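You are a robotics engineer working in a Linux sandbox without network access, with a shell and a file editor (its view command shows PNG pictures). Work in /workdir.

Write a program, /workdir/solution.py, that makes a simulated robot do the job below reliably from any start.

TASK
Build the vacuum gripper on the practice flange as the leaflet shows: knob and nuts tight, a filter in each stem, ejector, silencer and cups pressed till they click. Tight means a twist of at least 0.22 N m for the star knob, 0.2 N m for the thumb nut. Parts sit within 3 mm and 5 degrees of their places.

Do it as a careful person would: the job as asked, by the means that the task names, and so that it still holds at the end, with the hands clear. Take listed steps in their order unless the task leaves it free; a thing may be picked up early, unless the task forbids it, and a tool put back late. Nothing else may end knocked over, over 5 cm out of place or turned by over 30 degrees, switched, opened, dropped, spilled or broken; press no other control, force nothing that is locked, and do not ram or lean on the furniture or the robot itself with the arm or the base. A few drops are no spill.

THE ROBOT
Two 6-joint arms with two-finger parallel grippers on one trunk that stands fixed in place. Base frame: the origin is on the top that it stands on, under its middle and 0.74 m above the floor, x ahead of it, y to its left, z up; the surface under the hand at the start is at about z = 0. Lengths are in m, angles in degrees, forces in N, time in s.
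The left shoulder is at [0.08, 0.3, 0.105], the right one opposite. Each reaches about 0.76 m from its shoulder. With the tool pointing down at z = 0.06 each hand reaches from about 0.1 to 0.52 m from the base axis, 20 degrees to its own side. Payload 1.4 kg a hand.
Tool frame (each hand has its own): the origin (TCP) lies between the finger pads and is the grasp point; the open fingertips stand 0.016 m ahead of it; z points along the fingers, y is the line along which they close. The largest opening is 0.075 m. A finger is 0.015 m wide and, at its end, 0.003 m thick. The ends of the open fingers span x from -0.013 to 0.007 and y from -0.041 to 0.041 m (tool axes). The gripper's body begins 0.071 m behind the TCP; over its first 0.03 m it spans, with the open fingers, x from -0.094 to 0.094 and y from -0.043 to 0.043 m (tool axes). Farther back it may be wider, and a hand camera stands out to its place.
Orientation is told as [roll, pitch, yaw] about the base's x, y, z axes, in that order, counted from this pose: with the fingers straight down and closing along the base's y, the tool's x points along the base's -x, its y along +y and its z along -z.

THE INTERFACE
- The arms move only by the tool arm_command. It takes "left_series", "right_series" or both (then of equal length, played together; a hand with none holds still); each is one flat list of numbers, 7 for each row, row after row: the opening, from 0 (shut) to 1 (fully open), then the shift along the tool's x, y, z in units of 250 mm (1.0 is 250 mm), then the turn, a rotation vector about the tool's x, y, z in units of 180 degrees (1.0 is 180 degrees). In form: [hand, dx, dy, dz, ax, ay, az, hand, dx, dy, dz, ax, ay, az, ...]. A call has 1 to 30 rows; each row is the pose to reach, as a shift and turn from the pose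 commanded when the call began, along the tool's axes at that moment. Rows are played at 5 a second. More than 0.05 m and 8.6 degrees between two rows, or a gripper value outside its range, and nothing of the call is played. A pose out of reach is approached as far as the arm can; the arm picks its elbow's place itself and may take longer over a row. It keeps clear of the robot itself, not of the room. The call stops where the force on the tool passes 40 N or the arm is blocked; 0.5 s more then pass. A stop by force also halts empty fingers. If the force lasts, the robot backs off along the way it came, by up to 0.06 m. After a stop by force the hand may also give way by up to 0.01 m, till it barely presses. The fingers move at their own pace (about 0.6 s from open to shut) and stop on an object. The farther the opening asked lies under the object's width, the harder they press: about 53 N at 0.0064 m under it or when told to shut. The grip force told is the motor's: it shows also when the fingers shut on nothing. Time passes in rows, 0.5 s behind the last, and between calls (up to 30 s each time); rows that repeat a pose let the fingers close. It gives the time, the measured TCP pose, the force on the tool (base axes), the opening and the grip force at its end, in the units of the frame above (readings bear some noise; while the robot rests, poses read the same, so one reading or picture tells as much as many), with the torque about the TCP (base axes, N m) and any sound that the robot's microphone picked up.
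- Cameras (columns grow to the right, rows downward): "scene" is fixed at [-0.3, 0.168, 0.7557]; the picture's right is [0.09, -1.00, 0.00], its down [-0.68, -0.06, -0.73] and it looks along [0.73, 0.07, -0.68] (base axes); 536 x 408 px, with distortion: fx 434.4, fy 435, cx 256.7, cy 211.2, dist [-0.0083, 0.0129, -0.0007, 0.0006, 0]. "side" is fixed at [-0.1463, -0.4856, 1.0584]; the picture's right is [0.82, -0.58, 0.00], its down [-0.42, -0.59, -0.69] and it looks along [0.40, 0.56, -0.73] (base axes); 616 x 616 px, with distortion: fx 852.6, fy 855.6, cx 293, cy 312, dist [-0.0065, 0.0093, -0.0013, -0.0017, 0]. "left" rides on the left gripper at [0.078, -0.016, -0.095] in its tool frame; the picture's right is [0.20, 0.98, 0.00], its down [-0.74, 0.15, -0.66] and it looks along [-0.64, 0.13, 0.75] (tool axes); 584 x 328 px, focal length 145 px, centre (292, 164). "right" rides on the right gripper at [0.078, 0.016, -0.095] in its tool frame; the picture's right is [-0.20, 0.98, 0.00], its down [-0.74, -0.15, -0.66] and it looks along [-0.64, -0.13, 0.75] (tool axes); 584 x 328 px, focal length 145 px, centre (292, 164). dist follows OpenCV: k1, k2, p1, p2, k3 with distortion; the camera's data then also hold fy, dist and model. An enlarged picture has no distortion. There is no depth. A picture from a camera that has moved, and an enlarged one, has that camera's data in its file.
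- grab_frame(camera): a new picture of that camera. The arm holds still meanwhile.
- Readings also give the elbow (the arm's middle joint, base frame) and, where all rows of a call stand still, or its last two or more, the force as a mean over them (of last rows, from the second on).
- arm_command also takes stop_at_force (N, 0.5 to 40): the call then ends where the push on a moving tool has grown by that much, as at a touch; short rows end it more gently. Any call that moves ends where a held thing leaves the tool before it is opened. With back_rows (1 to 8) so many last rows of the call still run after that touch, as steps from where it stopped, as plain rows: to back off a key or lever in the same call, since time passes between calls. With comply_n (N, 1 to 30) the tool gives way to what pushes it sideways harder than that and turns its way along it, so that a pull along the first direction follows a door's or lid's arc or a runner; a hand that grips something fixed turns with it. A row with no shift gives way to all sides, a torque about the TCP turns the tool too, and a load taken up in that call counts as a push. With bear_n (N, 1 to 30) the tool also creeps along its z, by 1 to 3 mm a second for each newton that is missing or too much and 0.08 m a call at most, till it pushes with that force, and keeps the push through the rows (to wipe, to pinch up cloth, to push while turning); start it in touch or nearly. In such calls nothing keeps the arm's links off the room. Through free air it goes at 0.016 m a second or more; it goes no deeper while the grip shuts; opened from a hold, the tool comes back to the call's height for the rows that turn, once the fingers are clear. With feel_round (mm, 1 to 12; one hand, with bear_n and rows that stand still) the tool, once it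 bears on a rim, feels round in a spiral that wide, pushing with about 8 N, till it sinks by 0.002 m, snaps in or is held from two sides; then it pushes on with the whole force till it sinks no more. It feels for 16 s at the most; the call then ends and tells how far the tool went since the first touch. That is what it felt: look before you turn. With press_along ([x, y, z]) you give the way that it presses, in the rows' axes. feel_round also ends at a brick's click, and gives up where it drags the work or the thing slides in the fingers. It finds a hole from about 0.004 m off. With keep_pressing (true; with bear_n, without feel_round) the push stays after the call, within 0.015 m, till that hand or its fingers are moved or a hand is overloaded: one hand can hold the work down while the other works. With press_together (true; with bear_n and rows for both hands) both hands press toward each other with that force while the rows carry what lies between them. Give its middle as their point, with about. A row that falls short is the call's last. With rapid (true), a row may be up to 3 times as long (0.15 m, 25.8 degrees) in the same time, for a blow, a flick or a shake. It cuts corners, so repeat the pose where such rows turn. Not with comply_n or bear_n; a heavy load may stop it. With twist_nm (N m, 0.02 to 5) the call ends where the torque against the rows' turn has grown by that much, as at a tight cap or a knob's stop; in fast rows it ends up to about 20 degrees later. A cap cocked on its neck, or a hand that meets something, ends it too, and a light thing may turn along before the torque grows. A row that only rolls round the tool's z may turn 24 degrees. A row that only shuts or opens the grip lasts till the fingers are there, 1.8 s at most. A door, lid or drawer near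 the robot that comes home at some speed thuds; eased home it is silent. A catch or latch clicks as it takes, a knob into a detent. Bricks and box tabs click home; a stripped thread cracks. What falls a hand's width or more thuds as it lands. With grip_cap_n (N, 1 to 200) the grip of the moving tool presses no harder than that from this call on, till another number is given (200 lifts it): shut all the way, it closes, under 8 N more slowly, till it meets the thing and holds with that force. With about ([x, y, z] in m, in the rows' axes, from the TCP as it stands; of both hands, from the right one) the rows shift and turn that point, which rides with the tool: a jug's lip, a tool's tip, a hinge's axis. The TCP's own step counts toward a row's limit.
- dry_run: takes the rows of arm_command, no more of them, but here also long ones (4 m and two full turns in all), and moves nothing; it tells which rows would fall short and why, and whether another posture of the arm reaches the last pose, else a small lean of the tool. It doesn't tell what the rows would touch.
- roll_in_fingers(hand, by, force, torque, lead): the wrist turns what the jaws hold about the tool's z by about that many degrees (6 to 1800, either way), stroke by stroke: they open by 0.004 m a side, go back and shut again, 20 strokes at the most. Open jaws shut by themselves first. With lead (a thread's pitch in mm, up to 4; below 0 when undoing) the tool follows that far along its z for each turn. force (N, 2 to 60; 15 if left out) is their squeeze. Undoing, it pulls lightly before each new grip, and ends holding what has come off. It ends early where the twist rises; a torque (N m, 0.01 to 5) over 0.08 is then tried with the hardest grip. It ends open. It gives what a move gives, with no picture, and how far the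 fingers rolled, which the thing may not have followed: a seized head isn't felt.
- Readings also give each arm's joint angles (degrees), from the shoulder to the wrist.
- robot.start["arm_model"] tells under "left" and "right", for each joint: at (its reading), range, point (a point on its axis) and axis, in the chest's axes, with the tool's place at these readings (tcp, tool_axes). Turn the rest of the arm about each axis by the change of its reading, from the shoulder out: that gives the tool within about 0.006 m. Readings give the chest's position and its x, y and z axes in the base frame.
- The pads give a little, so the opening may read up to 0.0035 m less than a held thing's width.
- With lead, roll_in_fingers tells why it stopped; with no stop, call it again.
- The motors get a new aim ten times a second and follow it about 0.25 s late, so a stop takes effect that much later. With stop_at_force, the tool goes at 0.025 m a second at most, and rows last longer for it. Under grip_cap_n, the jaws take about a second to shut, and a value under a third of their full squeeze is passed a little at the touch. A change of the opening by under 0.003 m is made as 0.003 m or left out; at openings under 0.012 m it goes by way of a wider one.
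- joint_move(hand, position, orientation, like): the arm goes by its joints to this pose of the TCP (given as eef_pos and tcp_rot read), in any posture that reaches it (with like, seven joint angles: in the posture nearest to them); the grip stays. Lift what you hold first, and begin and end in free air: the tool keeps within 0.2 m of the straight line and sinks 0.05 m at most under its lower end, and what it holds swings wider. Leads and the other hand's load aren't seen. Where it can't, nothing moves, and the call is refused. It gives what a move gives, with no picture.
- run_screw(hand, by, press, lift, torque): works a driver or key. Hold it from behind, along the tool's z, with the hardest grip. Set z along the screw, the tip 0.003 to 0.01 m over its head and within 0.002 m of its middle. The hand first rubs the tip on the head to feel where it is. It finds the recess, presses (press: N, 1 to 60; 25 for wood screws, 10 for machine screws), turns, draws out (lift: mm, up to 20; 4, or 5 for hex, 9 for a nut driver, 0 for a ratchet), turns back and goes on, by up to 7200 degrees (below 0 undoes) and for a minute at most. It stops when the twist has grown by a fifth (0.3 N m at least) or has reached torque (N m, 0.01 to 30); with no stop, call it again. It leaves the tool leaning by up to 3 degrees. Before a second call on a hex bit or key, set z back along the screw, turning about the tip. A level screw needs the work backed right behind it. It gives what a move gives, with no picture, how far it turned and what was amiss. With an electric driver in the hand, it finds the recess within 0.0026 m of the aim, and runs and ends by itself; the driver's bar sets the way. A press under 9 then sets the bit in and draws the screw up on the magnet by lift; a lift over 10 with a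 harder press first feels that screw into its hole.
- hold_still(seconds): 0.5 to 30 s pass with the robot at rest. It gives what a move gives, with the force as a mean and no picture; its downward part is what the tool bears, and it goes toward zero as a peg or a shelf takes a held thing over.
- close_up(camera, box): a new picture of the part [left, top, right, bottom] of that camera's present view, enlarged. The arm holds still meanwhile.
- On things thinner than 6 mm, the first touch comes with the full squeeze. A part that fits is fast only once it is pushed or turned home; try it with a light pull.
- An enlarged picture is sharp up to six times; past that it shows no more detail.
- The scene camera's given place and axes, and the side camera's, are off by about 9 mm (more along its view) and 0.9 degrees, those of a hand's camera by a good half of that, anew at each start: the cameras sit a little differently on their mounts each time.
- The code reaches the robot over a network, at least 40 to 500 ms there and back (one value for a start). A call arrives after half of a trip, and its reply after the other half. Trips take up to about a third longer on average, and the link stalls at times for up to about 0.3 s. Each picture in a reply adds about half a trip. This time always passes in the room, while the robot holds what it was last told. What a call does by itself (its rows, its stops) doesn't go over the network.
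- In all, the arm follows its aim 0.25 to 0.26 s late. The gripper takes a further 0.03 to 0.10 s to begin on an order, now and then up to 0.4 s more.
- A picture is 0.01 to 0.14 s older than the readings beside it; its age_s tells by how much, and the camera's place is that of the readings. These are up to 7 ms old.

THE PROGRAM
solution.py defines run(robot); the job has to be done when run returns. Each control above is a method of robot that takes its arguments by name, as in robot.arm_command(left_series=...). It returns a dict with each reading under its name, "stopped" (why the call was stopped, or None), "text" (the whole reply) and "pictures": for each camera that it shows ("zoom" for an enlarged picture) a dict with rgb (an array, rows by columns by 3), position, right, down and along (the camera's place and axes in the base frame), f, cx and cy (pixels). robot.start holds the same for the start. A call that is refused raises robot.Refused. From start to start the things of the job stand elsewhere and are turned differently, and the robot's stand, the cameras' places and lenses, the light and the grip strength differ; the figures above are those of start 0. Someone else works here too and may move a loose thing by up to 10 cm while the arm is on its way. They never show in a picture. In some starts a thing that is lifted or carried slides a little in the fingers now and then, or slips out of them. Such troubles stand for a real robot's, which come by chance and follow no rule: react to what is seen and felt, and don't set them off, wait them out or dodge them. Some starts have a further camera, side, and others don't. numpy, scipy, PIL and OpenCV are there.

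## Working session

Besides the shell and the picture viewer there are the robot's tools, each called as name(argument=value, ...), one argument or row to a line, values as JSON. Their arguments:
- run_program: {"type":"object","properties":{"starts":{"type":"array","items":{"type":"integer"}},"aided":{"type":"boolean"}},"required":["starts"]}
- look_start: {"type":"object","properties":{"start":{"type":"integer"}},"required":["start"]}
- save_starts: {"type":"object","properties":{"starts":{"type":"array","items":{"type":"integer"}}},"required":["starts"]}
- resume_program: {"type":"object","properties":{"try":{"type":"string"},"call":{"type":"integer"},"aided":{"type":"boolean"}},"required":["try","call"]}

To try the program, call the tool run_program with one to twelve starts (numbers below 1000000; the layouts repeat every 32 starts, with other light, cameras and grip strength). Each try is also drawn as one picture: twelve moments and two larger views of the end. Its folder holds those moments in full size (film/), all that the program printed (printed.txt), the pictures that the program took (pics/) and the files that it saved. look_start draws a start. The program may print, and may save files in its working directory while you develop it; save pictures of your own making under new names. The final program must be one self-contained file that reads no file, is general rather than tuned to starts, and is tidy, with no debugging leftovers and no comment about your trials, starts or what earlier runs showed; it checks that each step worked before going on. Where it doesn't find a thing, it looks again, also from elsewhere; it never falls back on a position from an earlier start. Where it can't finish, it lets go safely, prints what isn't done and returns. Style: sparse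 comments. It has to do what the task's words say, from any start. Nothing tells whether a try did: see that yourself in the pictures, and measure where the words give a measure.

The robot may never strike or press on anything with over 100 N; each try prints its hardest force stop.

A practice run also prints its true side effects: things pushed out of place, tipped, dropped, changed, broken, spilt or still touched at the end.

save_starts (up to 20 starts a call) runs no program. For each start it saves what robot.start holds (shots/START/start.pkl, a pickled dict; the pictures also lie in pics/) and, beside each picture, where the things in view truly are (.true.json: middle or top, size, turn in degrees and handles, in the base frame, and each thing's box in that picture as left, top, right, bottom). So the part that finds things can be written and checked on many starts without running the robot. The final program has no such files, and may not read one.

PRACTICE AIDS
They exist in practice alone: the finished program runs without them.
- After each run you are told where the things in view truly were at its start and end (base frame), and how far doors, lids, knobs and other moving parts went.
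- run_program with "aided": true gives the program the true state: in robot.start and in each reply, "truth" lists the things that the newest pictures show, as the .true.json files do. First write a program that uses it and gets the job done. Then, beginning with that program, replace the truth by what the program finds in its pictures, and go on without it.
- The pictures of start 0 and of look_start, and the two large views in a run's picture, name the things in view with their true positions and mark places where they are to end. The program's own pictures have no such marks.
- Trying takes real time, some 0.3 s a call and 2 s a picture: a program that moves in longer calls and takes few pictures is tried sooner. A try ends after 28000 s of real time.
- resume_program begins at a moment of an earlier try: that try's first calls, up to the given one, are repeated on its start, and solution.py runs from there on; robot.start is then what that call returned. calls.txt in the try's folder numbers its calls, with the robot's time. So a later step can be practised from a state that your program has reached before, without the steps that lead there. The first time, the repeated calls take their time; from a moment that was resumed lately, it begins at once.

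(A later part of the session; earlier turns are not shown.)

```bash
cd /workdir && cat src/vision.py src/world.py
```

```text
# ---------------------------------------------------------------- fitting shapes to pictures

# Weights on red, green and blue under which a thing reads higher than what lies around it.
CUES = {'blue': (-1, 0, 1), 'green': (-0.5, 1, -0.5), 'yellow': (0.5, 0.5, -1), 'wood': (1.2, 0, -1.2), 'red': (1, -1, 0),
        'dark': (-0.33, -0.33, -0.33), 'hole': (-0.4, -0.4, -0.6), 'light': (0.33, 0.33, 0.33), 'white': (0, 0, 1),
        'any': (0.33, 0.33, 0.33)}
CUE_NAMES = list(CUES)
ANY = CUE_NAMES.index('any')


class Body:
    """A shape at a pose."""

    def __init__(self, kind, T):
        self.kind, self.T, self.shape = kind, T, SHAPES[kind]


def table_white(rgb):
    px = rgb.reshape(-1, 3)[::7].astype(float)
    level = px.mean(1)
    px = px[(np.ptp(px, axis=1) < 0.25 * level) & (level > 0.55 * np.percentile(level, 90))]
    return np.median(px, axis=0)


class View:
    def __init__(self, picture, white=None):
        self.rgb = picture['rgb']
        self.h, self.w = self.rgb.shape[:2]
        self.f = np.array([picture['f'], picture.get('fy') or picture['f']], float)
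        self.c = np.array([picture['cx'], picture['cy']], float) - 0.5
        dist = picture.get('dist')
        if dist is not None and np.any(dist):
            K = np.array([[self.f[0], 0, self.c[0]], [0, self.f[1], self.c[1]], [0, 0, 1]])
            self.rgb = cv2.undistort(self.rgb, K, np.array(dist, float))
        u, _, v = np.linalg.svd(np.array([picture['right'], picture['down'], picture['along']], float).T)
        self.T = pose(picture['position'], u @ v)
        self.white = table_white(self.rgb) if white is None else white
        self.image = (self.rgb / self.white).astype(np.float32)
        self.blocked = np.zeros((self.h, self.w), bool)
        self.slopes = {}

    def pixels(self, C):
        return C[..., :2] / np.maximum(C[..., 2:], 1e-3) * self.f + self.c

    def project(self, P):
        return self.pixels(apply(inv(self.T), P))

    def rays(self, uv):
        d = (np.asarray(uv, float) - self.c) / self.f
        return np.concatenate([d, np.ones_like(d[..., :1])], -1) @ self.T[:3, :3].T

    def on_level(self, uv, z):
        d = self.rays(uv)
        return self.T[:3, 3] + d * ((z - self.T[2, 3]) / np.minimum(d[..., 2:], -1e-3))

    def free(self, uv, margin=2):
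        u, v = uv[..., 0], uv[..., 1]
        ok = (u > margin) & (v > margin) & (u < self.w - 1 - margin) & (v < self.h - 1 - margin)
        return ok & ~self.blocked[np.clip(v, 0, self.h - 1).astype(int), np.clip(u, 0, self.w - 1).astype(int)]

    def slope(self, cue, blur):
        """Gradient of a cue, scaled so that a sharp step reads as its height."""
        if (cue, blur) not in self.slopes:
            g = cv2.GaussianBlur(self.image @ np.float32(CUES[CUE_NAMES[cue]]), (0, 0), blur)
            k = 2.5 * math.hypot(blur, 1.0) / 8
            self.slopes[cue, blur] = np.dstack([cv2.Sobel(g, -1, 1, 0), cv2.Sobel(g, -1, 0, 1)]) * k
        return self.slopes[cue, blur]

    def falls(self, uv, normal, cues, blur):
        """How much each sample's cue falls along its normal; uv is samples by trials by 2."""
        out = np.zeros(uv.shape[:2], np.float32)
        for cue in np.unique(cues):
            pick = cues == cue
            g = cv2.remap(self.slope(cue, blur), uv[pick].astype(np.float32), None, cv2.INTER_LINEAR)
            n = normal[pick][:, None, :].astype(np.float32)
            along = -(g[..., 0] * n[..., 0] + g[..., 1] * n[..., 1])
            across = np.abs(g[..., 0] * n[..., 1] - g[..., 1] * n[..., 0])
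            out[pick] = np.maximum((np.abs(along) if cue == ANY else along) - 0.7 * across, 0)
        return out


def first_hits(things, eye, dirs):
    """For rays eye + t * dirs: t of the first solid met, and a number for its thing and cue."""
    depth, owner = np.full(len(dirs), np.inf), np.full(len(dirs), -1)
    steps = np.linspace(0.002, 0.998, 24)
    for k, thing in enumerate(things):
        back = inv(thing.T)
        e, D = apply(back, eye), dirs @ back[:3, :3].T
        dd = (D * D).sum(1)
        for solid in thing.shape.solids:
            mid = D @ (solid.centre - e) / dd
            half = solid.size ** 2 - ((e + D * mid[:, None] - solid.centre) ** 2).sum(1)
            near = np.flatnonzero((half > 0) & (mid > 0))
            if not len(near):
                continue
            d, half, mid = D[near], np.sqrt(half[near] / dd[near]), mid[near]
            dz = np.where(np.abs(d[:, 2]) < 1e-6, 1e-6, d[:, 2])
            ta, tb = (solid.z0 - e[2]) / dz, (solid.z1 - e[2]) / dz
            lo, hi = np.maximum(np.minimum(ta, tb), mid - half), np.minimum(np.maximum(ta, tb), mid + half)
            t = lo[:, None] + (hi - lo)[:, None] * steps
            t = np.where(solid.inside(e + d[:, None] * t[..., None]) & (hi > lo)[:, None], t, np.inf).min(1)
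            nearer = t < depth[near]
            depth[near[nearer]] = t[nearer]
            owner[near[nearer]] = 16 * k + (CUE_NAMES.index(solid.cue) if solid.cue else 15)
    return depth, owner


def visible_edges(view, thing, scene, most=500):
    """The thing's edges that the view shows: points in its own frame, outward normals in the picture, cues."""
    things = [thing] + [t for t in scene if t is not thing]
    eye, to_camera = view.T[:3, 3], inv(view.T) @ thing.T
    own_eye = apply(inv(thing.T), eye)
    parts = [(s.cue, *s.edges(own_eye), None) for s in thing.shape.solids if s.cue] + thing.shape.marks
    P, T = joined([p[1:3] for p in parts])
    cues = np.concatenate([np.full(len(p[1]), CUE_NAMES.index(p[0])) for p in parts])
    out = np.concatenate([np.zeros_like(p[1]) if p[3] is None else p[3] for p in parts])
    C = apply(to_camera, P)
    uv = view.pixels(C)
    keep = (C[:, 2] > 0.02) & view.free(uv) & (apply(thing.T, P)[:, 2] > -0.002)
    P, T, cues, out, C, uv = (a[keep] for a in (P, T, cues, out, C, uv))
    if not len(P):
        return P, uv, cues
    along = view.pixels(apply(to_camera, P + 1e-4 * T)) - uv
    normal = along[:, ::-1] * [1, -1] / (np.linalg.norm(along, axis=1, keepdims=True) + 1e-9)
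    side = normal * (0.45 * MM * view.f[0] / C[:, 2:])
    depth, owner = first_hits(things, eye, view.rays(np.concatenate([uv - side, uv + side])))
    depth, owner = depth.reshape(2, -1), owner.reshape(2, -1)
    is_mark = out.any(1)
    mine = owner == cues
    grain = 5 * MM * C[:, 2] / np.linalg.norm(C, axis=1)
    behind = np.where(mine[0], depth[1], depth[0]) > C[:, 2] - 0.3 * grain
    front = np.where(mine[0], depth[0], depth[1]) > C[:, 2] - 2 * grain
    alike = np.where(mine[0], owner[1], owner[0])
    outline = (mine[0] != mine[1]) & behind & front & ((alike < 0) | (alike % 16 != cues) | (cues == ANY))
    keep = np.where(is_mark, (depth.min(0) > C[:, 2] - 0.5 * grain) & (own_eye[2] > P[:, 2]), outline)
    outward = ((view.pixels(apply(to_camera, P + 1e-4 * out)) - uv) * normal).sum(1) > 0
    normal = normal * np.where(np.where(is_mark, outward, mine[0]), 1, -1)[:, None]
    keep = np.flatnonzero(keep)
    if len(keep) > most:
        keep = keep[np.linspace(0, len(keep) - 1, most).astype(int)]
    return P[keep], normal[keep], cues[keep]


def pixel_motion(view, P):
    """Pixels of world points and their change with the points' places."""
    C = apply(inv(view.T), P)
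    A = np.zeros((len(P), 2, 3))
    A[:, 0, 0], A[:, 1, 1] = view.f[0] / C[:, 2], view.f[1] / C[:, 2]
    A[:, :, 2] = -view.f * C[:, :2] / C[:, 2:] ** 2
    return view.pixels(C), A @ view.T[:3, :3].T


def twist_motion(A, arms):
    return np.concatenate([A, np.cross(arms[:, None, :], A)], 2)


def nudged(T, x, pivot=None):
    """A pose shifted by x[:3] and turned by x[3:] about the pivot, both in base axes."""
    pivot = T[:3, 3] if pivot is None else pivot
    R = rot(x[3:6])
    return pose(pivot + x[:3] + R @ (T[:3, 3] - pivot), R @ T[:3, :3])


def strength(fall):
    fall = np.maximum(fall - 0.02, 0)
    return fall / (fall + 0.08)


def search(view, uv, normal, cues, J, trials=1500):
    """The change x (unit normal prior) whose pixel shifts J x put the most samples on edges."""
    rng = np.random.default_rng(0)
    if len(uv) > 260:
        pick = np.linspace(0, len(uv) - 1, 260).astype(int)
        uv, normal, cues, J = uv[pick], normal[pick], cues[pick], J[pick]
    _, gain, axes = np.linalg.svd(J.reshape(-1, J.shape[2]) / math.sqrt(len(J)), full_matrices=False)
    X = rng.normal(size=(trials, len(gain))) * np.where(np.arange(len(gain)) < 2, 1.3, 0.8) @ axes
    X[0] = 0
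    blur = min([b for b in (1, 1.5, 2, 3, 4, 6) if b > gain[0] / 8] + [8])
    while True:
        moved = uv[:, None] + np.moveaxis(J @ X.T, 2, 1)
        score = strength(view.falls(moved, normal, cues, blur)).mean(0) - 0.004 * (X * X).sum(1)
        best = X[np.argsort(-score)[:12]]
        if blur == 1 and len(X) < trials:
            return best[0]
        scatter = np.minimum(1.0 * blur / np.maximum(gain, 1e-6), 0.5)
        X = np.repeat(best, 40, 0) + (rng.normal(size=(480, len(gain))) * scatter) @ axes
        X[::40] = best
        blur = max([b for b in (1.5, 2, 3, 4, 6) if b < 0.7 * blur] + [1])


def settle(view, uv, normal, cues, J, x, reach=5):
    """Robust least squares from the change x (from the samples' places) on; gives residuals and weights."""
    offsets = np.arange(-reach, reach + 0.01, 0.5)
    fall = view.falls(uv[:, None] + normal[:, None] * offsets[:, None], normal, cues, 1)
    a, b, c = fall[:, :-2], fall[:, 1:-1], fall[:, 2:]
    peak = np.where((b >= a) & (b > c) & (b > 0.35 * fall.max(1, keepdims=True)), strength(b), 0)
    where = offsets[1:-1] + 0.25 * (a - c) / np.minimum(a - 2 * b + c, -1e-6)
    N = (normal[:, :, None] * J).sum(1)
    share = min(1.0, 60 / len(uv))
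    step = np.zeros(len(x))
    rows = np.arange(len(uv))
    for width in (2.5, 2.0, 1.5, 1.2, 1.0, 1.0):
        like = peak / (1 + ((where - (N @ step)[:, None]) / width) ** 2) ** 2
        k = like.argmax(1)
        weight, target = like[rows, k], np.where(like[rows, k] > 0, where[rows, k], 0)
        H = N.T @ (N * (weight * share / 0.5 ** 2)[:, None]) + np.eye(len(x))
        step = np.linalg.solve(H, N.T @ (weight * share / 0.5 ** 2 * target) - x)
    found = (peak[rows, k] > 0.25) & (np.abs(target - N @ step) < 1.5)
    return x + step, np.linalg.inv(H), found, target


class Fit:
    """Moves bodies by spread @ x (six rows each: shift and turn; x is unit normal) till their edges meet the picture's."""

    def __init__(self, view, bodies, spread, others=(), wide=True):
        self.view, self.bodies, self.scene = view, bodies, list(bodies) + list(others)
        self.spreads = spread.reshape(len(bodies), 6, -1)
        self.starts = [b.T for b in bodies]
        self.x, self.cov = np.zeros(spread.shape[1]), np.eye(spread.shape[1])
        self.support, self.count = np.zeros(len(bodies)), np.zeros(len(bodies), int)
        for turn in range(3):
            if turn < 2:
                self.edges = [visible_edges(view, b, self.scene) for b in bodies]
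            uv, normal, cues, J, whose = self.samples()
            if len(uv) < 8:
                return
            if turn == 0 and wide:
                self.place(search(view, uv, normal, cues, J))
                continue
            x, self.cov, self.found = settle(view, uv, normal, cues, J, self.x)[:3]
            self.place(x)
        self.count = np.bincount(whose, minlength=len(bodies))
        self.support = np.bincount(whose, self.found, len(bodies)) / np.maximum(self.count, 1)

    def place(self, x):
        self.x = x
        for body, start, spread in zip(self.bodies, self.starts, self.spreads):
            body.T = nudged(start, spread @ x)

    def samples(self):
        out = []
        for k, (body, spread, (P, normal, cues)) in enumerate(zip(self.bodies, self.spreads, self.edges)):
            P = apply(body.T, P)
            uv, A = pixel_motion(self.view, P)
            out.append((uv, normal, cues, twist_motion(A, P - body.T[:3, 3]) @ spread, np.full(len(P), k)))
        return joined(out)


def spread(xy=0.0, z=0.0, tilt=0.0, yaw=0.0):
    """Spread of a pose, from mm and degrees."""
    return np.diag([xy * MM, xy * MM, z * MM, *np.radians([tilt, tilt, yaw])])


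# ---------------------------------------------------------------- one Kalman filter over arms, cameras and things

class Node:
    """A pose, local to a parent's; its six error terms are a shift and a turn in the parent's axes."""
    size = 6

    def __init__(self, local, parent=None):
        self.local, self.parent = local, parent

    @property
    def T(self):
        return self.local if self.parent is None else self.parent.T @ self.local

    @property
    def p(self):
        return self.T[:3, 3]

    def motion(self, n, at):
        """Shift (of the point at) and turn of this node for each term of the state."""
        J = np.zeros((6, n)) if self.parent is None else self.parent.motion(n, at)
        R = np.eye(3) if self.parent is None else self.parent.T[:3, :3]
        J[:, self.terms] = np.hstack([np.vstack([R, 0 * R]), turns(R.T, at - self.p)])
        return J

    def correct(self, x):
        self.local = nudged(self.local, x)


def turns(axes, arms):
    return np.hstack([np.cross(axes, arms), axes]).T


class Thing(Node):
    def __init__(self, kind, local, parent=None):
        super().__init__(local, parent)
        self.kind, self.shape = kind, SHAPES[kind]

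    def body(self):
        return Body(self.kind, self.T)


class Camera(Node):
    def __init__(self, name, picture, parent=None):
        self.name, self.lens = name, View(picture)
        self.mount = self.lens.T if parent is None else inv(parent.read) @ self.lens.T
        super().__init__(self.mount, parent)

    def box(self, points, most):
        """The part of the picture that holds the points, enlarged so many times at most."""
        lens = self.lens
        size = np.array([lens.w, lens.h])
        uv = np.clip(lens.pixels(apply(inv(self.T), points)), 0, size)
        extent = size * np.clip((np.ptp(uv, axis=0) / size).max(), 1 / most, 1)
        corner = np.clip((uv.min(0) + uv.max(0) - extent) / 2, 0, size - extent)
        return [int(round(v)) for v in (*corner, *(corner + extent))]


MID = np.radians([0, 45, 80, 45, 0, 0])
STRAIGHTEST = math.radians(30)
MASSES = np.array([[0, 0, 0, 0], [1, 0.8, 0.4, 0.7], [0, 1.4, 0.7, 1.2], [0, 0, 2.4, 4.2], [0, 0, 0, 10], [0, 0, 0, 0]])
WOBBLE = np.diag(spread(0.9, 0.8, 0.2, 0.2))


class Tool(Node):
    """The true tool pose. Terms: a shift that the joints make up, the base's lean, the joints' offsets,
    gains and sags, and a wobble that fades as the arm moves."""
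    size = 30
    prior = np.concatenate([np.diag(spread(3.5, 3.5, 0.8, 0.6)), np.radians([1.0, 1.0, 1.2, 2.5, 1.8, 2]), np.full(6, 0.004),
                            np.radians([0, 0.7, 0.7, 0.7, 0.5, 0]), WOBBLE])

    def __init__(self, hand, read, q):
        super().__init__(None)
        self.hand, self.values = hand, np.zeros(self.size)
        self.set_reading(read, q)

    def first_spread(self):
        """Whatever the joints' errors, the tool starts within millimetres of its reading."""
        S = np.diag(self.prior)
        S[:3, 3:24] -= self.own_motion(self.p)[:3, 3:24] * self.prior[3:24]
        return S

    def joint_terms(self, q):
        points, axes, T = chain(self.hand, q)
        J = turns(axes, T[:3, 3] - points)
        shift = np.linalg.solve(J.T @ J + 0.011 ** 2 * np.eye(6), J.T[:, :3])
        arms = MASSES @ np.vstack([points[2:5], apply(T, [-CRANK, 0, -0.1])]) - MASSES.sum(1)[:, None] * points
        sag = arms[:, 0] * axes[:, 1] - arms[:, 1] * axes[:, 0]
        return np.hstack([shift, np.zeros((6, 3)), np.eye(6), np.diag(q - MID), np.diag(sag)])

    def true_joints(self, q):
        return q + self.joint_terms(q) @ self.values[:24]

    def model(self, q):
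        T = forward(self.hand, self.true_joints(q))
        return nudged(nudged(T, np.r_[0, 0, 0, self.values[3:6]], foot(self.hand)), self.values[24:])

    def set_reading(self, read, q):
        self.read, self.q = read, q
        self.local = self.model(q) @ inv(forward(self.hand, q)) @ read

    def joints_for(self, T):
        """The joint readings at which the tool truly has this pose, or None."""
        goal = inverse(self.hand, nudged(nudged(T, -self.values[24:]), np.r_[0, 0, 0, -self.values[3:6]], foot(self.hand)))
        if goal is None or goal[2] < STRAIGHTEST:
            return None
        q = goal + max(0, 0.8 - goal[2]) * np.array([0, -0.5, 1, -0.5, 0, 0])
        for _ in range(12):
            miss = goal - self.true_joints(q)
            q = q + miss
            if np.abs(miss).max() < 3e-4:
                return q
        return None

    def own_motion(self, at):
        points, axes, _ = chain(self.hand, self.true_joints(self.q))
        J = turns(axes, at - points) @ self.joint_terms(self.q)
        J[:, 3:6] = turns(np.eye(3), at - foot(self.hand))
        return np.hstack([J, np.eye(6)[:, :3], turns(np.eye(3), at - self.p)])

    def motion(self, n, at):
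        J = np.zeros((6, n))
        J[:, self.terms] = self.own_motion(at)
        return J

    def correct(self, x):
        self.values = self.values + x
        self.set_reading(self.read, self.q)


class Belief:
    def __init__(self):
        self.nodes, self.P = [], np.zeros((0, 0))

    def add(self, node, spread):
        n = len(self.P)
        node.terms = slice(n, n + node.size)
        self.nodes.append(node)
        self.P = np.pad(self.P, (0, node.size))
        self.loosen(node, spread)
        return node

    def loosen(self, node, spread):
        self.P[node.terms, node.terms] += spread @ spread.T

    def attach(self, node, parent, local, spread):
        node.parent, node.local = parent, local
        self.P[node.terms], self.P[:, node.terms] = 0, 0
        self.loosen(node, spread)

    def moved(self, tool, read, q):
        way = np.abs(q - tool.q) @ [0.45, 0.45, 0.35, 0.2, 0.15, 0.08]
        keep = math.exp(-way / 0.25 - 0.03 * min(1.0, way / 0.002))
        wobble = slice(tool.terms.stop - 6, tool.terms.stop)
        self.P[wobble] *= keep
        self.P[:, wobble] *= keep
        self.P[wobble, wobble] += np.diag((1 - keep ** 2) * WOBBLE ** 2)
        tool.values[-6:] *= keep
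        tool.set_reading(read, q)

    def relative(self, node, other):
        n = len(self.P)
        return node.motion(n, node.p) - other.motion(n, node.p)

    def doubt(self, node, other):
        """How far, at one sigma, a node's place may be off as seen from another."""
        J = self.relative(node, other)[:3]
        return math.sqrt(np.linalg.eigvalsh(J @ self.P @ J.T)[-1])

    def fit(self, view, things, others):
        """Fits things to a view within the present doubt; the result can then be accepted."""
        camera = view.camera
        view.T = camera.T
        J = np.vstack([self.relative(t, camera) for t in things])
        C = J @ self.P @ J.T
        for k, thing in enumerate(things):
            sight = np.r_[thing.p - camera.p, 0, 0, 0]
            floor = spread(0.08, 0.08, 0.1, 0.05)
            C[6 * k:6 * k + 6, 6 * k:6 * k + 6] += floor @ floor + np.outer(sight, sight) * 0.002 ** 2
        root = np.linalg.cholesky(C)
        fit = Fit(view, [t.body() for t in things], root, others)
        fit.gain = np.linalg.solve(root, J @ self.P).T
        return fit

    def accept(self, fit):
        x = fit.gain @ fit.x
        self.P = self.P - fit.gain @ (np.eye(len(fit.x)) - fit.cov) @ fit.gain.T
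        for node in self.nodes:
            node.correct(x[node.terms])
```

```bash
cd /workdir && cat src/arm.py src/room.py src/dbg.py
```

```text
# ---------------------------------------------------------------- the arms and the cameras

OPENING = 0.075
SHAKE = np.radians([0.8, 0.8, -1.0, 1.0, 0.5, 0.5])
FRICTION = np.radians([0.2, 0.35, 0.35, 0.35, 0.2, 0.2])
FADE = [1.1, -1.0, 0.9, -0.8, 0.7, -0.6, 0.5, -0.35, 0.2, 0, 0]


class Trouble(Exception):
    pass


def tool_axes(heading, tilt):
    """Fingers closing level, leaning by tilt from straight down toward the heading."""
    return rz(heading) @ ry(-tilt) @ DOWN


def raised(T, height):
    return pose(T[:3, 3] + height * UP, T[:3, :3])


def between(A, B, share):
    return nudged(A, share * gap(A, B))


def gap(A, B):
    return np.r_[B[:3, 3] - A[:3, 3], rotvec(B[:3, :3] @ A[:3, :3].T)]


class Arm:
    def __init__(self, cell, hand):
        self.cell, self.hand, self.grip, self.held = cell, hand, 1.0, None
        belief, start = cell.belief, cell.robot.start
        self.tool = Tool(hand, *self.reading(start))
        belief.add(self.tool, self.tool.first_spread())
        self.camera = belief.add(Camera(hand, start['pictures'][hand], self.tool), spread(3.5, 3.5, 0.5, 0.5))
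        self.fingers = [belief.add(Thing(kind, np.eye(4), self.tool), spread(0.1)) for kind in ('finger+', 'finger-')]
        self.take(start)
        self.bias = np.zeros(6)
        self.resume()

    def reading(self, reply):
        h = self.hand
        read, told = pose(reply[h + '_eef_pos'], rpy_to_R(reply[h + '_tcp_rot'])), joints_of(h, reply[h + '_joint angles'])
        q = inverse(h, read)
        return read, q if q is not None and np.abs(q - told).max() < 0.01 else told

    def take(self, reply):
        h = self.hand
        self.cell.belief.moved(self.tool, *self.reading(reply))
        self.width, self.squeeze = reply[h + '_gripper_width'], reply[h + '_gripper_force']
        self.force, self.torque = np.array(reply[h + '_wrist_force']), np.array(reply[h + '_wrist_torque'])
        for finger, sign in zip(self.fingers, (1, -1)):
            finger.local[1, 3] = sign * self.width / 2

    @property
    def T(self):
        return self.tool.T

    def bodies(self):
        return [f.body() for f in self.fingers] + [Body('palm', self.T)]

    def joints(self, T):
        q = self.tool.joints_for(T)
        if q is None:
            raise Trouble('a pose lies out of reach')
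        return q

    def play(self, path, width=None, **options):
        """Commands a row for each joint vector (more where they lie far apart); tells why it stopped, if it did."""
        if width is not None:
            self.grip = min(1.0, width / OPENING)
        rows = []
        for q in path:
            rows += [self.aim + (q - self.aim) * s for s in shares(self.hand, self.aim + self.bias, q + self.bias)]
            self.aim = q
        for k in range(0, len(rows), 30):
            back, series = inv(self.command), []
            for q in rows[k:k + 30]:
                self.command = forward(self.hand, q + self.bias)
                D = back @ self.command
                series += [self.grip, *(D[:3, 3] / 0.25), *(rotvec(D[:3, :3]) / math.pi)]
            reply = self.cell.call('arm_command', **{self.hand + '_series': [round(float(v), 6) for v in series]}, **options)
            stopped = reply['stopped'] or reply.get(self.hand + ' hand out of reach, approached as far as the arm can')
            if stopped:
                self.resume()
                return stopped
        return None

    def resume(self):
        """The robot has taken its measured pose for the commanded one."""
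        self.command, self.aim = self.tool.read, self.tool.q - self.bias

    def line(self, T, step=0.012, ease=1.0, **options):
        """A straight move, each joint led by as much as its friction holds it back."""
        start, goal = self.tool.model(self.aim), self.joints(T)
        d = gap(start, T)
        n = max(1, math.ceil(max(np.linalg.norm(d[:3]) / step, np.linalg.norm(d[3:]) / 0.1)))
        lead = ease * FRICTION * np.tanh((goal - self.tool.q) / FRICTION)
        stopped = self.play([self.joints(between(start, T, k / n)) + lead for k in (*range(1, n + 1), n, n)], **options)
        return stopped

    def settle(self, T, within=0.0007, tries=3):
        """Goes to a near pose with a fading shake, which leaves the joints in the middle of their friction."""
        for _ in range(tries):
            q = self.joints(T)
            self.play([q + a * SHAKE for a in FADE])
            miss = 0.7 * np.clip(q - self.tool.q, -0.03, 0.03)
            self.bias, self.aim = self.bias + miss, self.aim - miss
            if np.linalg.norm(gap(self.T, T)[:3] * [1, 1, 0.5]) < within:
                break

    def sweep(self, path):
        return self.play([*path, path[-1], path[-1]])

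    def set_width(self, width, **options):
        return self.play([self.aim], width, **options)


def shares(hand, a, b):
    """Shares of the way between two joint vectors that keep each row within the robot's limits."""
    n = 8 if np.abs(a - b).max() > 0.1 else 1
    probes = [forward(hand, a + (b - a) * k / n) for k in range(n + 1)]
    steps = np.array([gap(A, B) for A, B in zip(probes, probes[1:])])
    n = max(1, math.ceil(n * max(np.linalg.norm(steps[:, :3], axis=1).max() / 0.04, np.linalg.norm(steps[:, 3:], axis=1).max() / 0.135)))
    return np.arange(1, n + 1) / n


class Cell:
    """The robot, and what it believes about itself and the things around it."""

    def __init__(self, robot):
        self.robot, self.belief, self.things = robot, Belief(), []
        pictures = robot.start['pictures']
        self.arms = [Arm(self, hand) for hand in SIDE]
        self.fixed = [self.belief.add(Camera(name, pictures[name]), spread(6, 6, 0.6, 0.6)) for name in ('side', 'scene') if name in pictures]

    def call(self, name, **arguments):
        reply = getattr(self.robot, name)(**arguments)
        if 'left_eef_pos' in reply:
            for arm in self.arms:
                arm.take(reply)
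        return reply

    def add(self, kind, local, parent, doubt):
        self.things.append(self.belief.add(Thing(kind, local, parent), doubt))
        return self.things[-1]

    def view(self, camera, picture):
        view = View(picture, camera.lens.white)
        if camera.parent:
            self.belief.moved(camera.parent, view.T @ inv(camera.mount), camera.parent.q)
        view.camera, view.T = camera, camera.T
        return view

    def snap(self, camera, points=None, most=6):
        if points is None:
            view = self.view(camera, self.call('grab_frame', camera=camera.name)['pictures'][camera.name])
        else:
            view = self.view(camera, self.call('close_up', camera=camera.name, box=camera.box(points, most))['pictures']['zoom'])
        return view

    def fit(self, view, things):
        others = [t.body() for t in self.things if t not in things]
        for arm in self.arms:
            others += [f.body() for f in arm.fingers if f not in things] + [Body('palm', arm.T)]
        return self.belief.fit(view, things, others)

    def in_view(self, view):
        C = apply(inv(view.T), [t.p for t in self.things])
        return [t for t, c in zip(self.things, C) if c[2] > 0.03 and view.free(view.pixels(c), -40)]


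# ---------------------------------------------------------------- room for the arm

def balls(a, b, radius, n):
    return np.linspace([*a, radius], [*b, radius], n)


def finger_balls():
    z, x0, x1, y0, y1 = np.array(FINGER, float).T
    out = []
    for at in (11, 5, -2, -10, -18, -28, -38, -52):
        a, b, inner, outer = (np.interp(at, z, side) for side in (x0, x1, y0, y1))
        r = (outer - inner) / 2
        out.append(balls((a + r, inner + r, at), (b - r, inner + r, at), r, math.ceil((b - a) / (r + 5))))
    return np.vstack(out) * MM


FINGER_BALLS = finger_balls()
PALM_BALLS = np.vstack([balls((x, -32, -76), (x, 32, -76), 18, 4) for x in (-6, -31, -57, -82)]
                       + [balls((-44, 0, -105), (-44, 0, -150), 34, 3), [(-85, 0, -102, 22)]]) * MM


def hand_balls(hand, width):
    """The hand as balls (x, y, z, radius) in the tool frame; the fingers' come first."""
    camera = (78, -16 * SIDE[hand], -95)
    finger = FINGER_BALLS + [0, width / 2, 0, 0]
    return np.vstack([finger, finger * [1, -1, 1, 1], PALM_BALLS, balls((-15, 0, -135), camera, 10, 7) * MM, np.array([*camera, 20]) * MM])


def link_balls(hand, q):
    """Balls for the column and upper arm, and for the forearm and wrist."""
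    base, shoulder, elbow, wrist, cross, _ = chain(hand, q)[0]
    crook = elbow + rz(q[0]) @ ry(q[1] + q[2]) @ [-0.06, 0, 0]
    return (np.vstack([balls(base * [1, 1, 0.3], base, 0.048, 3), balls(shoulder, elbow, 0.038, 7)]),
            np.vstack([balls(elbow, crook, 0.052, 2), balls(crook, wrist, 0.036, 6), balls(wrist, cross, 0.044, 3),
                       [[*(wrist + rz(q[0]) @ ry(q[1:4].sum()) @ [-0.045, 0, 0.065]), 0.035]]]))


MAST = np.vstack([balls((0, 0, 0.01), (0, 0, 0.06), 0.05, 2), balls((0, 0, 0.1), (0, 0, 0.7), 0.03, 20)])


def placed(T, local):
    return np.column_stack([apply(T, local[:, :3]), local[:, 3]])


import pickle, sys, types, os, time, traceback
np.set_printoptions(precision=2, suppress=True, linewidth=200)
LOG, NOTES = [], open('notes.txt', 'w')


def note(*a):
    print(f'[{SPY.n}]', *a, file=NOTES, flush=True)


class Spy:
    def __init__(self, robot):
        self.robot, self.n, self.start, self.Refused, self.truth = robot, 0, robot.start, robot.Refused, {}
        self.text = open('texts.txt', 'w')

    def __getattr__(self, name):
        def call(**a):
            r = getattr(self.robot, name)(**a)
            self.n += 1
            slim = {k: v for k, v in r.items() if k != 'pictures'}
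            slim['pictures'] = {c: dict(p, rgb=cv2.imencode('.png', p['rgb'])[1]) for c, p in (r.get('pictures') or {}).items()}
            LOG.append((self.n, name, a, slim))
            if r.get('truth'): self.truth = r['truth']
            lines = [l for l in r['text'].split('\n') if not l.startswith(('left_', 'right_', 'chest', 'clock', 'truth'))]
            print(self.n, r.get('clock'), name, {k: v for k, v in a.items() if 'series' not in k}, r['stopped'], ' | '.join(lines)[:600], file=self.text, flush=True)
            return r
        return call


def fake_module():
    m = sys.modules.setdefault(Cell.__module__, types.ModuleType(Cell.__module__))
    for k, v in list(globals().items()):
        if isinstance(v, type) and v.__module__ == Cell.__module__ and not hasattr(m, k): setattr(m, k, v)


class Dump(pickle.Pickler):
    def persistent_id(self, o):
        if isinstance(o, Spy): return ('spy', '')
        if isinstance(o, Shape): return ('shape', [k for k, v in SHAPES.items() if v is o][0])
        if isinstance(o, type) and globals().get(o.__name__) is o and o.__module__ == Cell.__module__: return ('class', o.__name__)


class Load(pickle.Unpickler):
    def persistent_load(self, p):
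        return SPY if p[0] == 'spy' else SHAPES[p[1]] if p[0] == 'shape' else globals()[p[1]]


def checkpoint(state, name):
    for c in state['cell'].belief.nodes:
        if isinstance(c, Camera): c.lens.rgb = c.lens.image = c.lens.blocked = None; c.lens.slopes = {}
    with open(f'ck_{SPY.n}.pkl', 'wb') as f: Dump(f).dump(state)
    note('checkpoint', name)


def restore(run, n):
    SPY.n = n
    return Load(open(f'/workdir/runs/{run}/ck_{n}.pkl', 'rb')).load()


def draw(fit, name=''):
    os.makedirs('fits', exist_ok=True)
    im = cv2.resize(fit.view.rgb[:, :, ::-1].copy(), None, fx=1.5, fy=1.5, interpolation=cv2.INTER_CUBIC)
    uv = fit.samples()[0]
    for u, f in zip(uv, getattr(fit, 'found', np.zeros(len(uv), bool))):
        cv2.circle(im, tuple(int(x) for x in np.round(((u + 0.5) * 1.5 - 0.5) * 16)), 10, (0, 255, 255) if f else (255, 0, 255), -1, cv2.LINE_AA, 4)
    cv2.putText(im, f'{SPY.n} {name}', (4, 16), 0, 0.55, (0, 0, 255), 1)
    k = 0
    while os.path.exists(f'fits/{SPY.n:04d}_{k}.jpg'): k += 1
    cv2.imwrite(f'fits/{SPY.n:04d}_{k}.jpg', im)


def show(T):
    return f'{np.round(T[:3, 3] * 1e3, 1)} {np.round(np.degrees(Rotation.from_matrix(T[:3, :3]).as_euler("xyz")), 1)}'


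def run(robot):
    global SPY
    SPY = Spy(robot)
    t0 = time.time()
    try:
        main(SPY)
    except Exception:
        print(traceback.format_exc()[-1500:])
    finally:
        pickle.dump(LOG, open('log.pkl', 'wb'))
        print('calls', SPY.n, 'real', round(time.time() - t0))
```

```bash
cd /workdir && cat src/x0.py src/e2.py
```

```text
def lv(x, y, z, yaw=0):
    return pose([x, y, z], rz(math.radians(yaw)))


def world0(cell):
    W = {'cell': cell}
    def add(n, k, T, parent=None, s=spread(3, 0, 0, 2)):
        W[n] = cell.add(k, T, parent, s); return W[n]
    add('frame', 'frame', lv(0.612, 0.511, 0, -167)); add('flange', 'flange', lv(0.451, 0.260, 0, -135))
    add('rest', 'rest', lv(0.7785, 0.4105, 0, -47)); add('k1', 'keeper', lv(0.754, 0.437, 0.012, -47)); add('k2', 'keeper', lv(0.803, 0.384, 0.012, -47))
    add('knob', 'knob', lv(0.214, 0.264, 0)); add('nut', 'nut', lv(0.1735, 0.217, 0))
    for i, c in enumerate([(0.334, 0.231), (0.301, 0.128), (0.226, 0.064), (0.169, -0.046)]): add(f'cup{i}', 'cup', lv(*c, 0))
    tr = add('tray', 'tray', lv(0.3885, 0.038, 0, -120)); s = spread(0.4)
    for i in range(4):
        add(f'stem{i}', 'stem', lv(-0.096 + 0.048 * i, 0.025, 0.014), tr, s); add(f'filter{i}', 'filter', lv(-0.096 + 0.048 * i, -0.025, 0.004), tr, s)
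    add('sil', 'silencer', lv(0.096, -0.025, 0.014), tr, s); add('ej', 'ejector', lv(0.096, 0.025, 0.014), tr, s)
    return W


def around(p, r):
    return p + r * np.vstack([np.eye(3), -np.eye(3)])


def look(cell, cam, p=None, r=0.05, things=None, name=''):
    v = cell.snap(cam, None if p is None else around(p, r))
    th = things or [t for t in cell.in_view(v) if t.kind != 'rest' and (cam.parent is None or np.linalg.norm(t.p - cam.p) < 0.4)]
    if not th: return
    f = cell.fit(v, th)
    sup = (f.support * f.count).sum() / max(1, f.count.sum())
    draw(f, name)
    if sup > 0.45: cell.belief.accept(f)
    note('look', name, cam.name, [(t.kind, round(float(s), 2), int(c)) for t, s, c in zip(th, f.support, f.count)][:5], 'x2 %.1f' % (f.x @ f.x))
    return v


def at(arm, p, tilt, psi=0):
    a = math.atan2(p[1] - foot(arm.hand)[1], p[0] - foot(arm.hand)[0])
    return pose(p, tool_axes(a + math.radians(psi), math.radians(tilt)))


def travel(arm, T):
    arm.sweep([arm.joints(T)])


def hold(heading, tilt, floor, along=0.0):
    """tool pose in the part's frame"""
    R = tool_axes(heading, tilt)
    p = -0.012 * R[:, 2] + along * np.array([math.cos(heading), math.sin(heading), 0])
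    p[2] = floor + 0.016 * math.cos(tilt) + 0.007 * math.sin(tilt)
    return pose(p, R)


def grab(arm, part, **o):
    cell = arm.cell
    arm.set_width(0, **o)
    L = inv(arm.T) @ part.T
    z = unit(L[:3, 2] * [1, 0, 1])
    if part.kind in ('frame', 'keeper'):
        k = 1 if part.kind == 'frame' else 0
        a = np.array([0, np.sign(L[1, k]), 0.0])
        R = np.array([np.cross(a, z), a, z] if k else [a, np.cross(z, a), z]).T
    else:
        R = np.array([np.cross([0, 1, 0], z), [0, 1, 0], z]).T
    L = pose(L[:3, 3] * [1, 0, 1], R)
    S = np.zeros((6, 7)); S[:, :6] = np.diag([0.0012, 0.0003, 0.0012, *np.radians([0.5, 0.1, 0.5])])
    w = np.array([0, math.radians(1.5), 0]); S[:, 6] = np.r_[np.cross(w, L[:3, 3] - [0, 0, 0.008]), w]
    cell.belief.attach(part, arm.tool, L, S)
    arm.held = part
    note('grabbed', part.kind, 'width', arm.width, 'force', arm.squeeze, show(L))


def truth(name):
    th = SPY.truth['things'] if isinstance(SPY.truth, dict) and 'things' in SPY.truth else SPY.truth
    return [(t['centre'], t['yaw'], t['tilt'], t['foot_top_z']) for t in th if t['name'] == name and t['centre'][2] > 0.05]


def room(arm, T):
    q = arm.tool.joints_for(T)
    return -90 if q is None else math.degrees(min((q - LOW).min(), (HIGH - q).min(), q[2] - math.radians(35)))


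def above(arm, T, h):
    T = raised(T, h)
    d = unit((foot(arm.hand) - T[:3, 3]) * [1, 1, 0])
    for k in range(30):
        U = pose(T[:3, 3] + 0.005 * k * d, T[:3, :3])
        if room(arm, U) > 3: return U
    raise Trouble('no room')


def down(arm):
    return [round(float(v), 4) for v in -arm.T[2, :3]]


def feel(arm, bear, width, rows=3, **o):
    if width: o['feel_round'] = width
    r = arm.play([arm.tool.read] * rows, bear_n=bear, press_along=down(arm), **o)
    note('feel', r['clock'], r['stopped'], arm.force, [l for l in r['text'].split('\n') if not l.startswith(('left', 'right', 'chest', 'clock'))])
    return r


def carry(arm, T, z=0.15):
    """lift, move, lower"""
    def high(T):
        return above(arm, T, max(0, z - T[2, 3]))
    a, b = arm.T, T
    way = [high(a) if a[2, 3] < z else a, high(b)]
    arm.sweep([arm.joints(between(a, way[0], 0.5)), arm.joints(way[0]), arm.joints(way[1]), arm.joints(between(way[1], b, 0.5)), arm.joints(b)])


def heading_at(arm, p, psi=0):
    d = p - foot(arm.hand)
    return math.atan2(d[1], d[0]) + math.radians(psi)


def yaw_of(T):
    return math.atan2(T[1, 0], T[0, 0])


def pick(arm, part, G, width, r=0.05, lift=0.03, **o):
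    cell = arm.cell
    arm.grip = min(1, width / OPENING)
    carry(arm, above(arm, part.T @ G, 0.045))
    look(cell, arm.camera, part.p, r + 0.03)
    arm.line(above(arm, part.T @ G, 0.025)); look(cell, arm.camera, part.p, r)
    arm.line(part.T @ G); arm.settle(part.T @ G, 0.001, 2); look(cell, arm.camera, part.p, r)
    note('gap', gap(arm.T, part.T @ G)[:3] * 1e3, arm.force)
    grab(arm, part, **o); look(cell, arm.camera, part.p, r)
    arm.line(raised(arm.T, 0.015), 0.005); note('lifted', arm.force, arm.width)
    arm.line(above(arm, arm.T, lift)); look(cell, arm.camera, part.p, r); note(show(part.local))


def seat_pose(arm, part, base, local, heading=None):
    S = base.T @ local
    if heading is not None:
        y = -part.local[1, :3] if False else part.local[1, :3]
        S = pose(S[:3, 3], rz(heading + math.pi / 2 - math.atan2(y[1], y[0])))
    return S @ inv(part.local)


def insert(arm, part, base, local, entry, heading=None, r=0.05, over=0.008, name=None, tries=6):
    cell = arm.cell
    G = lambda h, d=(0, 0): pose([d[0], d[1], h]) @ seat_pose(arm, part, base, local, heading)
    rel = lambda: inv(base.T @ local) @ part.T
    carry(arm, G(entry + 0.025))
    look(cell, arm.camera, part.p, r + 0.04)
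    arm.line(G(entry + 0.008))
    for k in range(tries):
        arm.settle(G(entry + 0.006), 0.001, 1)
        look(cell, arm.camera, part.p, r)
        if part.kind == 'frame':
            for c in cell.fixed: look(cell, c, part.p, 0.12, [part, base])
        arm.settle(G(entry + 0.005), 0.0007, 2)
        a = show(rel())
        arm.line(G(entry - 0.010), 0.0025)
        note('try', a, '->', show(rel()), arm.force)
        if rel()[2, 3] < entry - 0.004: break
        arm.line(G(entry + 0.007))
    for h in np.arange(entry - 0.016, -over - 0.0059, -0.006):
        arm.line(G(h), 0.003); note('push %.0f' % (h * 1e3), show(rel()), arm.force, arm.torque)
    look(cell, arm.camera, part.p, r); note(show(rel()), name and truth(name))
    return G


def release(arm, part, base, local, width, name=None, r=0.05):
    cell = arm.cell
    arm.line(raised(arm.T, -0.002))
    now = inv(base.T) @ part.T
    arm.set_width(width)
    cell.belief.attach(part, base, local if part.kind in ('frame', 'keeper') else pose(local[:3, 3]), spread(0.5, 3, 0.7, 1))
    arm.held = None
    arm.line(above(arm, arm.T, 0.03))
    look(cell, arm.camera, part.p, r + 0.02); note('released', show(inv(local) @ part.local), name and truth(name))


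def brief(r):
    return [l for l in r['text'].split('\n') if not l.startswith(('left_', 'right_', 'chest', 'clock', 'truth', 'left joints', 'right joints'))]


def twist_of(arm, p):
    return float((arm.torque + np.cross(arm.T[:3, 3] - p, arm.force))[2])


def tilt_for(arm, places, floor, psi=0, least=10):
    for t in range(least, 55, 3):
        if all(room(arm, pose(p + h * UP) @ hold(heading_at(arm, p, psi), math.radians(t), floor)) > 3 for p in places for h in (0, 0.04)): return math.radians(t)


def move_round(W, part, base, local, entry, floor, width, name, over=0.004, psi0=0, psi1=0, least=10, **o):
    L = W['cell'].arms[0]
    dest = (base.T @ local)[:3, 3]
    t = tilt_for(L, [part.p, dest], floor, psi1, least); note('tilt', math.degrees(t))
    pick(L, part, hold(heading_at(L, part.p, psi0) - yaw_of(part.T), t, floor), width, 0.04, **o)
    checkpoint(W, 'held')
    insert(L, part, base, local, entry, heading_at(L, dest, psi1), 0.045, over, name)
    release(L, part, base, local, width, name, 0.04)
    checkpoint(W, 'placed')


def hook_pose(arm, tip, roll, least=25):
    for t in range(least, 70):
        R = tool_axes(heading_at(arm, tip), math.radians(t)) @ rz(math.radians(roll))
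        T = pose(tip - R @ [0.002, 0, 0.012], R)
        if room(arm, T) > 1: return T, t
    raise Trouble('too far')


def ktruth():
    th = SPY.truth['things'] if isinstance(SPY.truth, dict) and 'things' in SPY.truth else SPY.truth
    return [(t['centre'], t['yaw'], t['tilt']) for t in th if t['name'] == 'keeper plate']


def drag(W, kp, to, roll):
    cell = W['cell']; L = cell.arms[0]; cam = L.camera
    def hole():
        return min((apply(kp.T, [0, s * 0.05, 0]) for s in (-1, 1)), key=lambda p: np.linalg.norm(p - foot('left')))
    out = lambda: unit((hole() - foot('left')) * [1, 1, 0])
    L.grip = 0.03 / OPENING
    T, t = hook_pose(L, hole() + 0.05 * UP - 0.04 * out(), roll); note('tilt', t)
    carry(L, T, 0.17); look(cell, cam, kp.p, 0.12)
    for c in cell.fixed: look(cell, c, kp.p, 0.12)
    L.set_width(0)
    T, t = hook_pose(L, hole() + 0.008 * out() + 0.025 * UP, roll); note('tilt', t)
    A = lambda: hook_pose(L, hole() + 0.004 * out() - 0.001 * UP, roll, t)[0]
    L.line(raised(A(), 0.025)); L.settle(raised(A(), 0.022), 0.001, 1); look(cell, cam, hole(), 0.06)
    L.settle(raised(A(), 0.018), 0.001, 2); note('gap', gap(L.T, raised(A(), 0.018))[:3] * 1e3, np.degrees(L.tool.q))
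    L.line(A(), 0.004); note('gap', gap(L.T, A())[:3] * 1e3, L.force, ktruth())
    cell.snap(cam, around(hole(), 0.06)); cell.snap(cell.fixed[0], around(hole(), 0.12))
    checkpoint(W, 'hooked')
    a = hole() + 0.004 * out() - 0.001 * UP
    d = np.r_[to, 0] - a * [1, 1, 0]; n = np.linalg.norm(d); dip = 0
    for s in np.arange(0.02, n + 0.0199, 0.02):
        p = a + d * min(s, n) / n; p[2] = max(0.0005, a[2] - s * 0.35)
        st = L.line(hook_pose(L, p - dip * UP, roll, t - int(s * 100))[0], 0.007)
        tip = apply(L.T, [0.002, 0, 0.012]); dip = np.clip(dip + 0.6 * (tip[2] - p[2]), 0, 0.006)
        if s % 0.06 < 0.021: cell.snap(cell.fixed[0], around(p, 0.14))
        note('drag', st, p * 1e3, tip * 1e3, L.force, ktruth())
    L.line(raised(L.T, 0.04))
    u = unit(d)
    cell.belief.attach(kp, None, pose(p * [1, 1, 0] - 0.058 * u, rz(math.atan2(u[1], u[0]) + math.pi / 2)), spread(8, 0, 0, 12))


def put_keeper(W, kp, s):
    cell = W['cell']; L = cell.arms[0]; cam = L.camera; fr = W['frame']
    cell.snap(cell.fixed[0])
    c, yaw, _ = min([k for k in ktruth() if k[0][2] < 0.006], key=lambda k: np.linalg.norm(k[0] - kp.p))
    cell.belief.attach(kp, None, lv(c[0], c[1], 0, yaw), spread(2, 0, 0, 2))
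    h = yaw_of(kp.T) + math.pi / 2; way = math.pi / 2
    if math.cos(h - heading_at(L, kp.p)) < 0: way = -way
    pick(L, kp, hold(way, math.radians(24), 0.001), 0.05, 0.075)
    checkpoint(W, 'keeper held')
    local = pose([s * 0.087, 0, 0.020], rz(0 if way > 0 else math.pi))
    insert(L, kp, fr, local, 0.036, None, 0.08, 0.004, 'keeper plate')
    release(L, kp, fr, local, 0.046, 'keeper plate', 0.07)
    checkpoint(W, 'keeper on')


def main(robot):
    W = restore('028_start0', 266)
    put_keeper(W, W['k1'], -1)
    drag(W, W['k2'], (0.47, 0.52), 60)
    checkpoint(W, 'dragged')
    put_keeper(W, W['k2'], 1)
```

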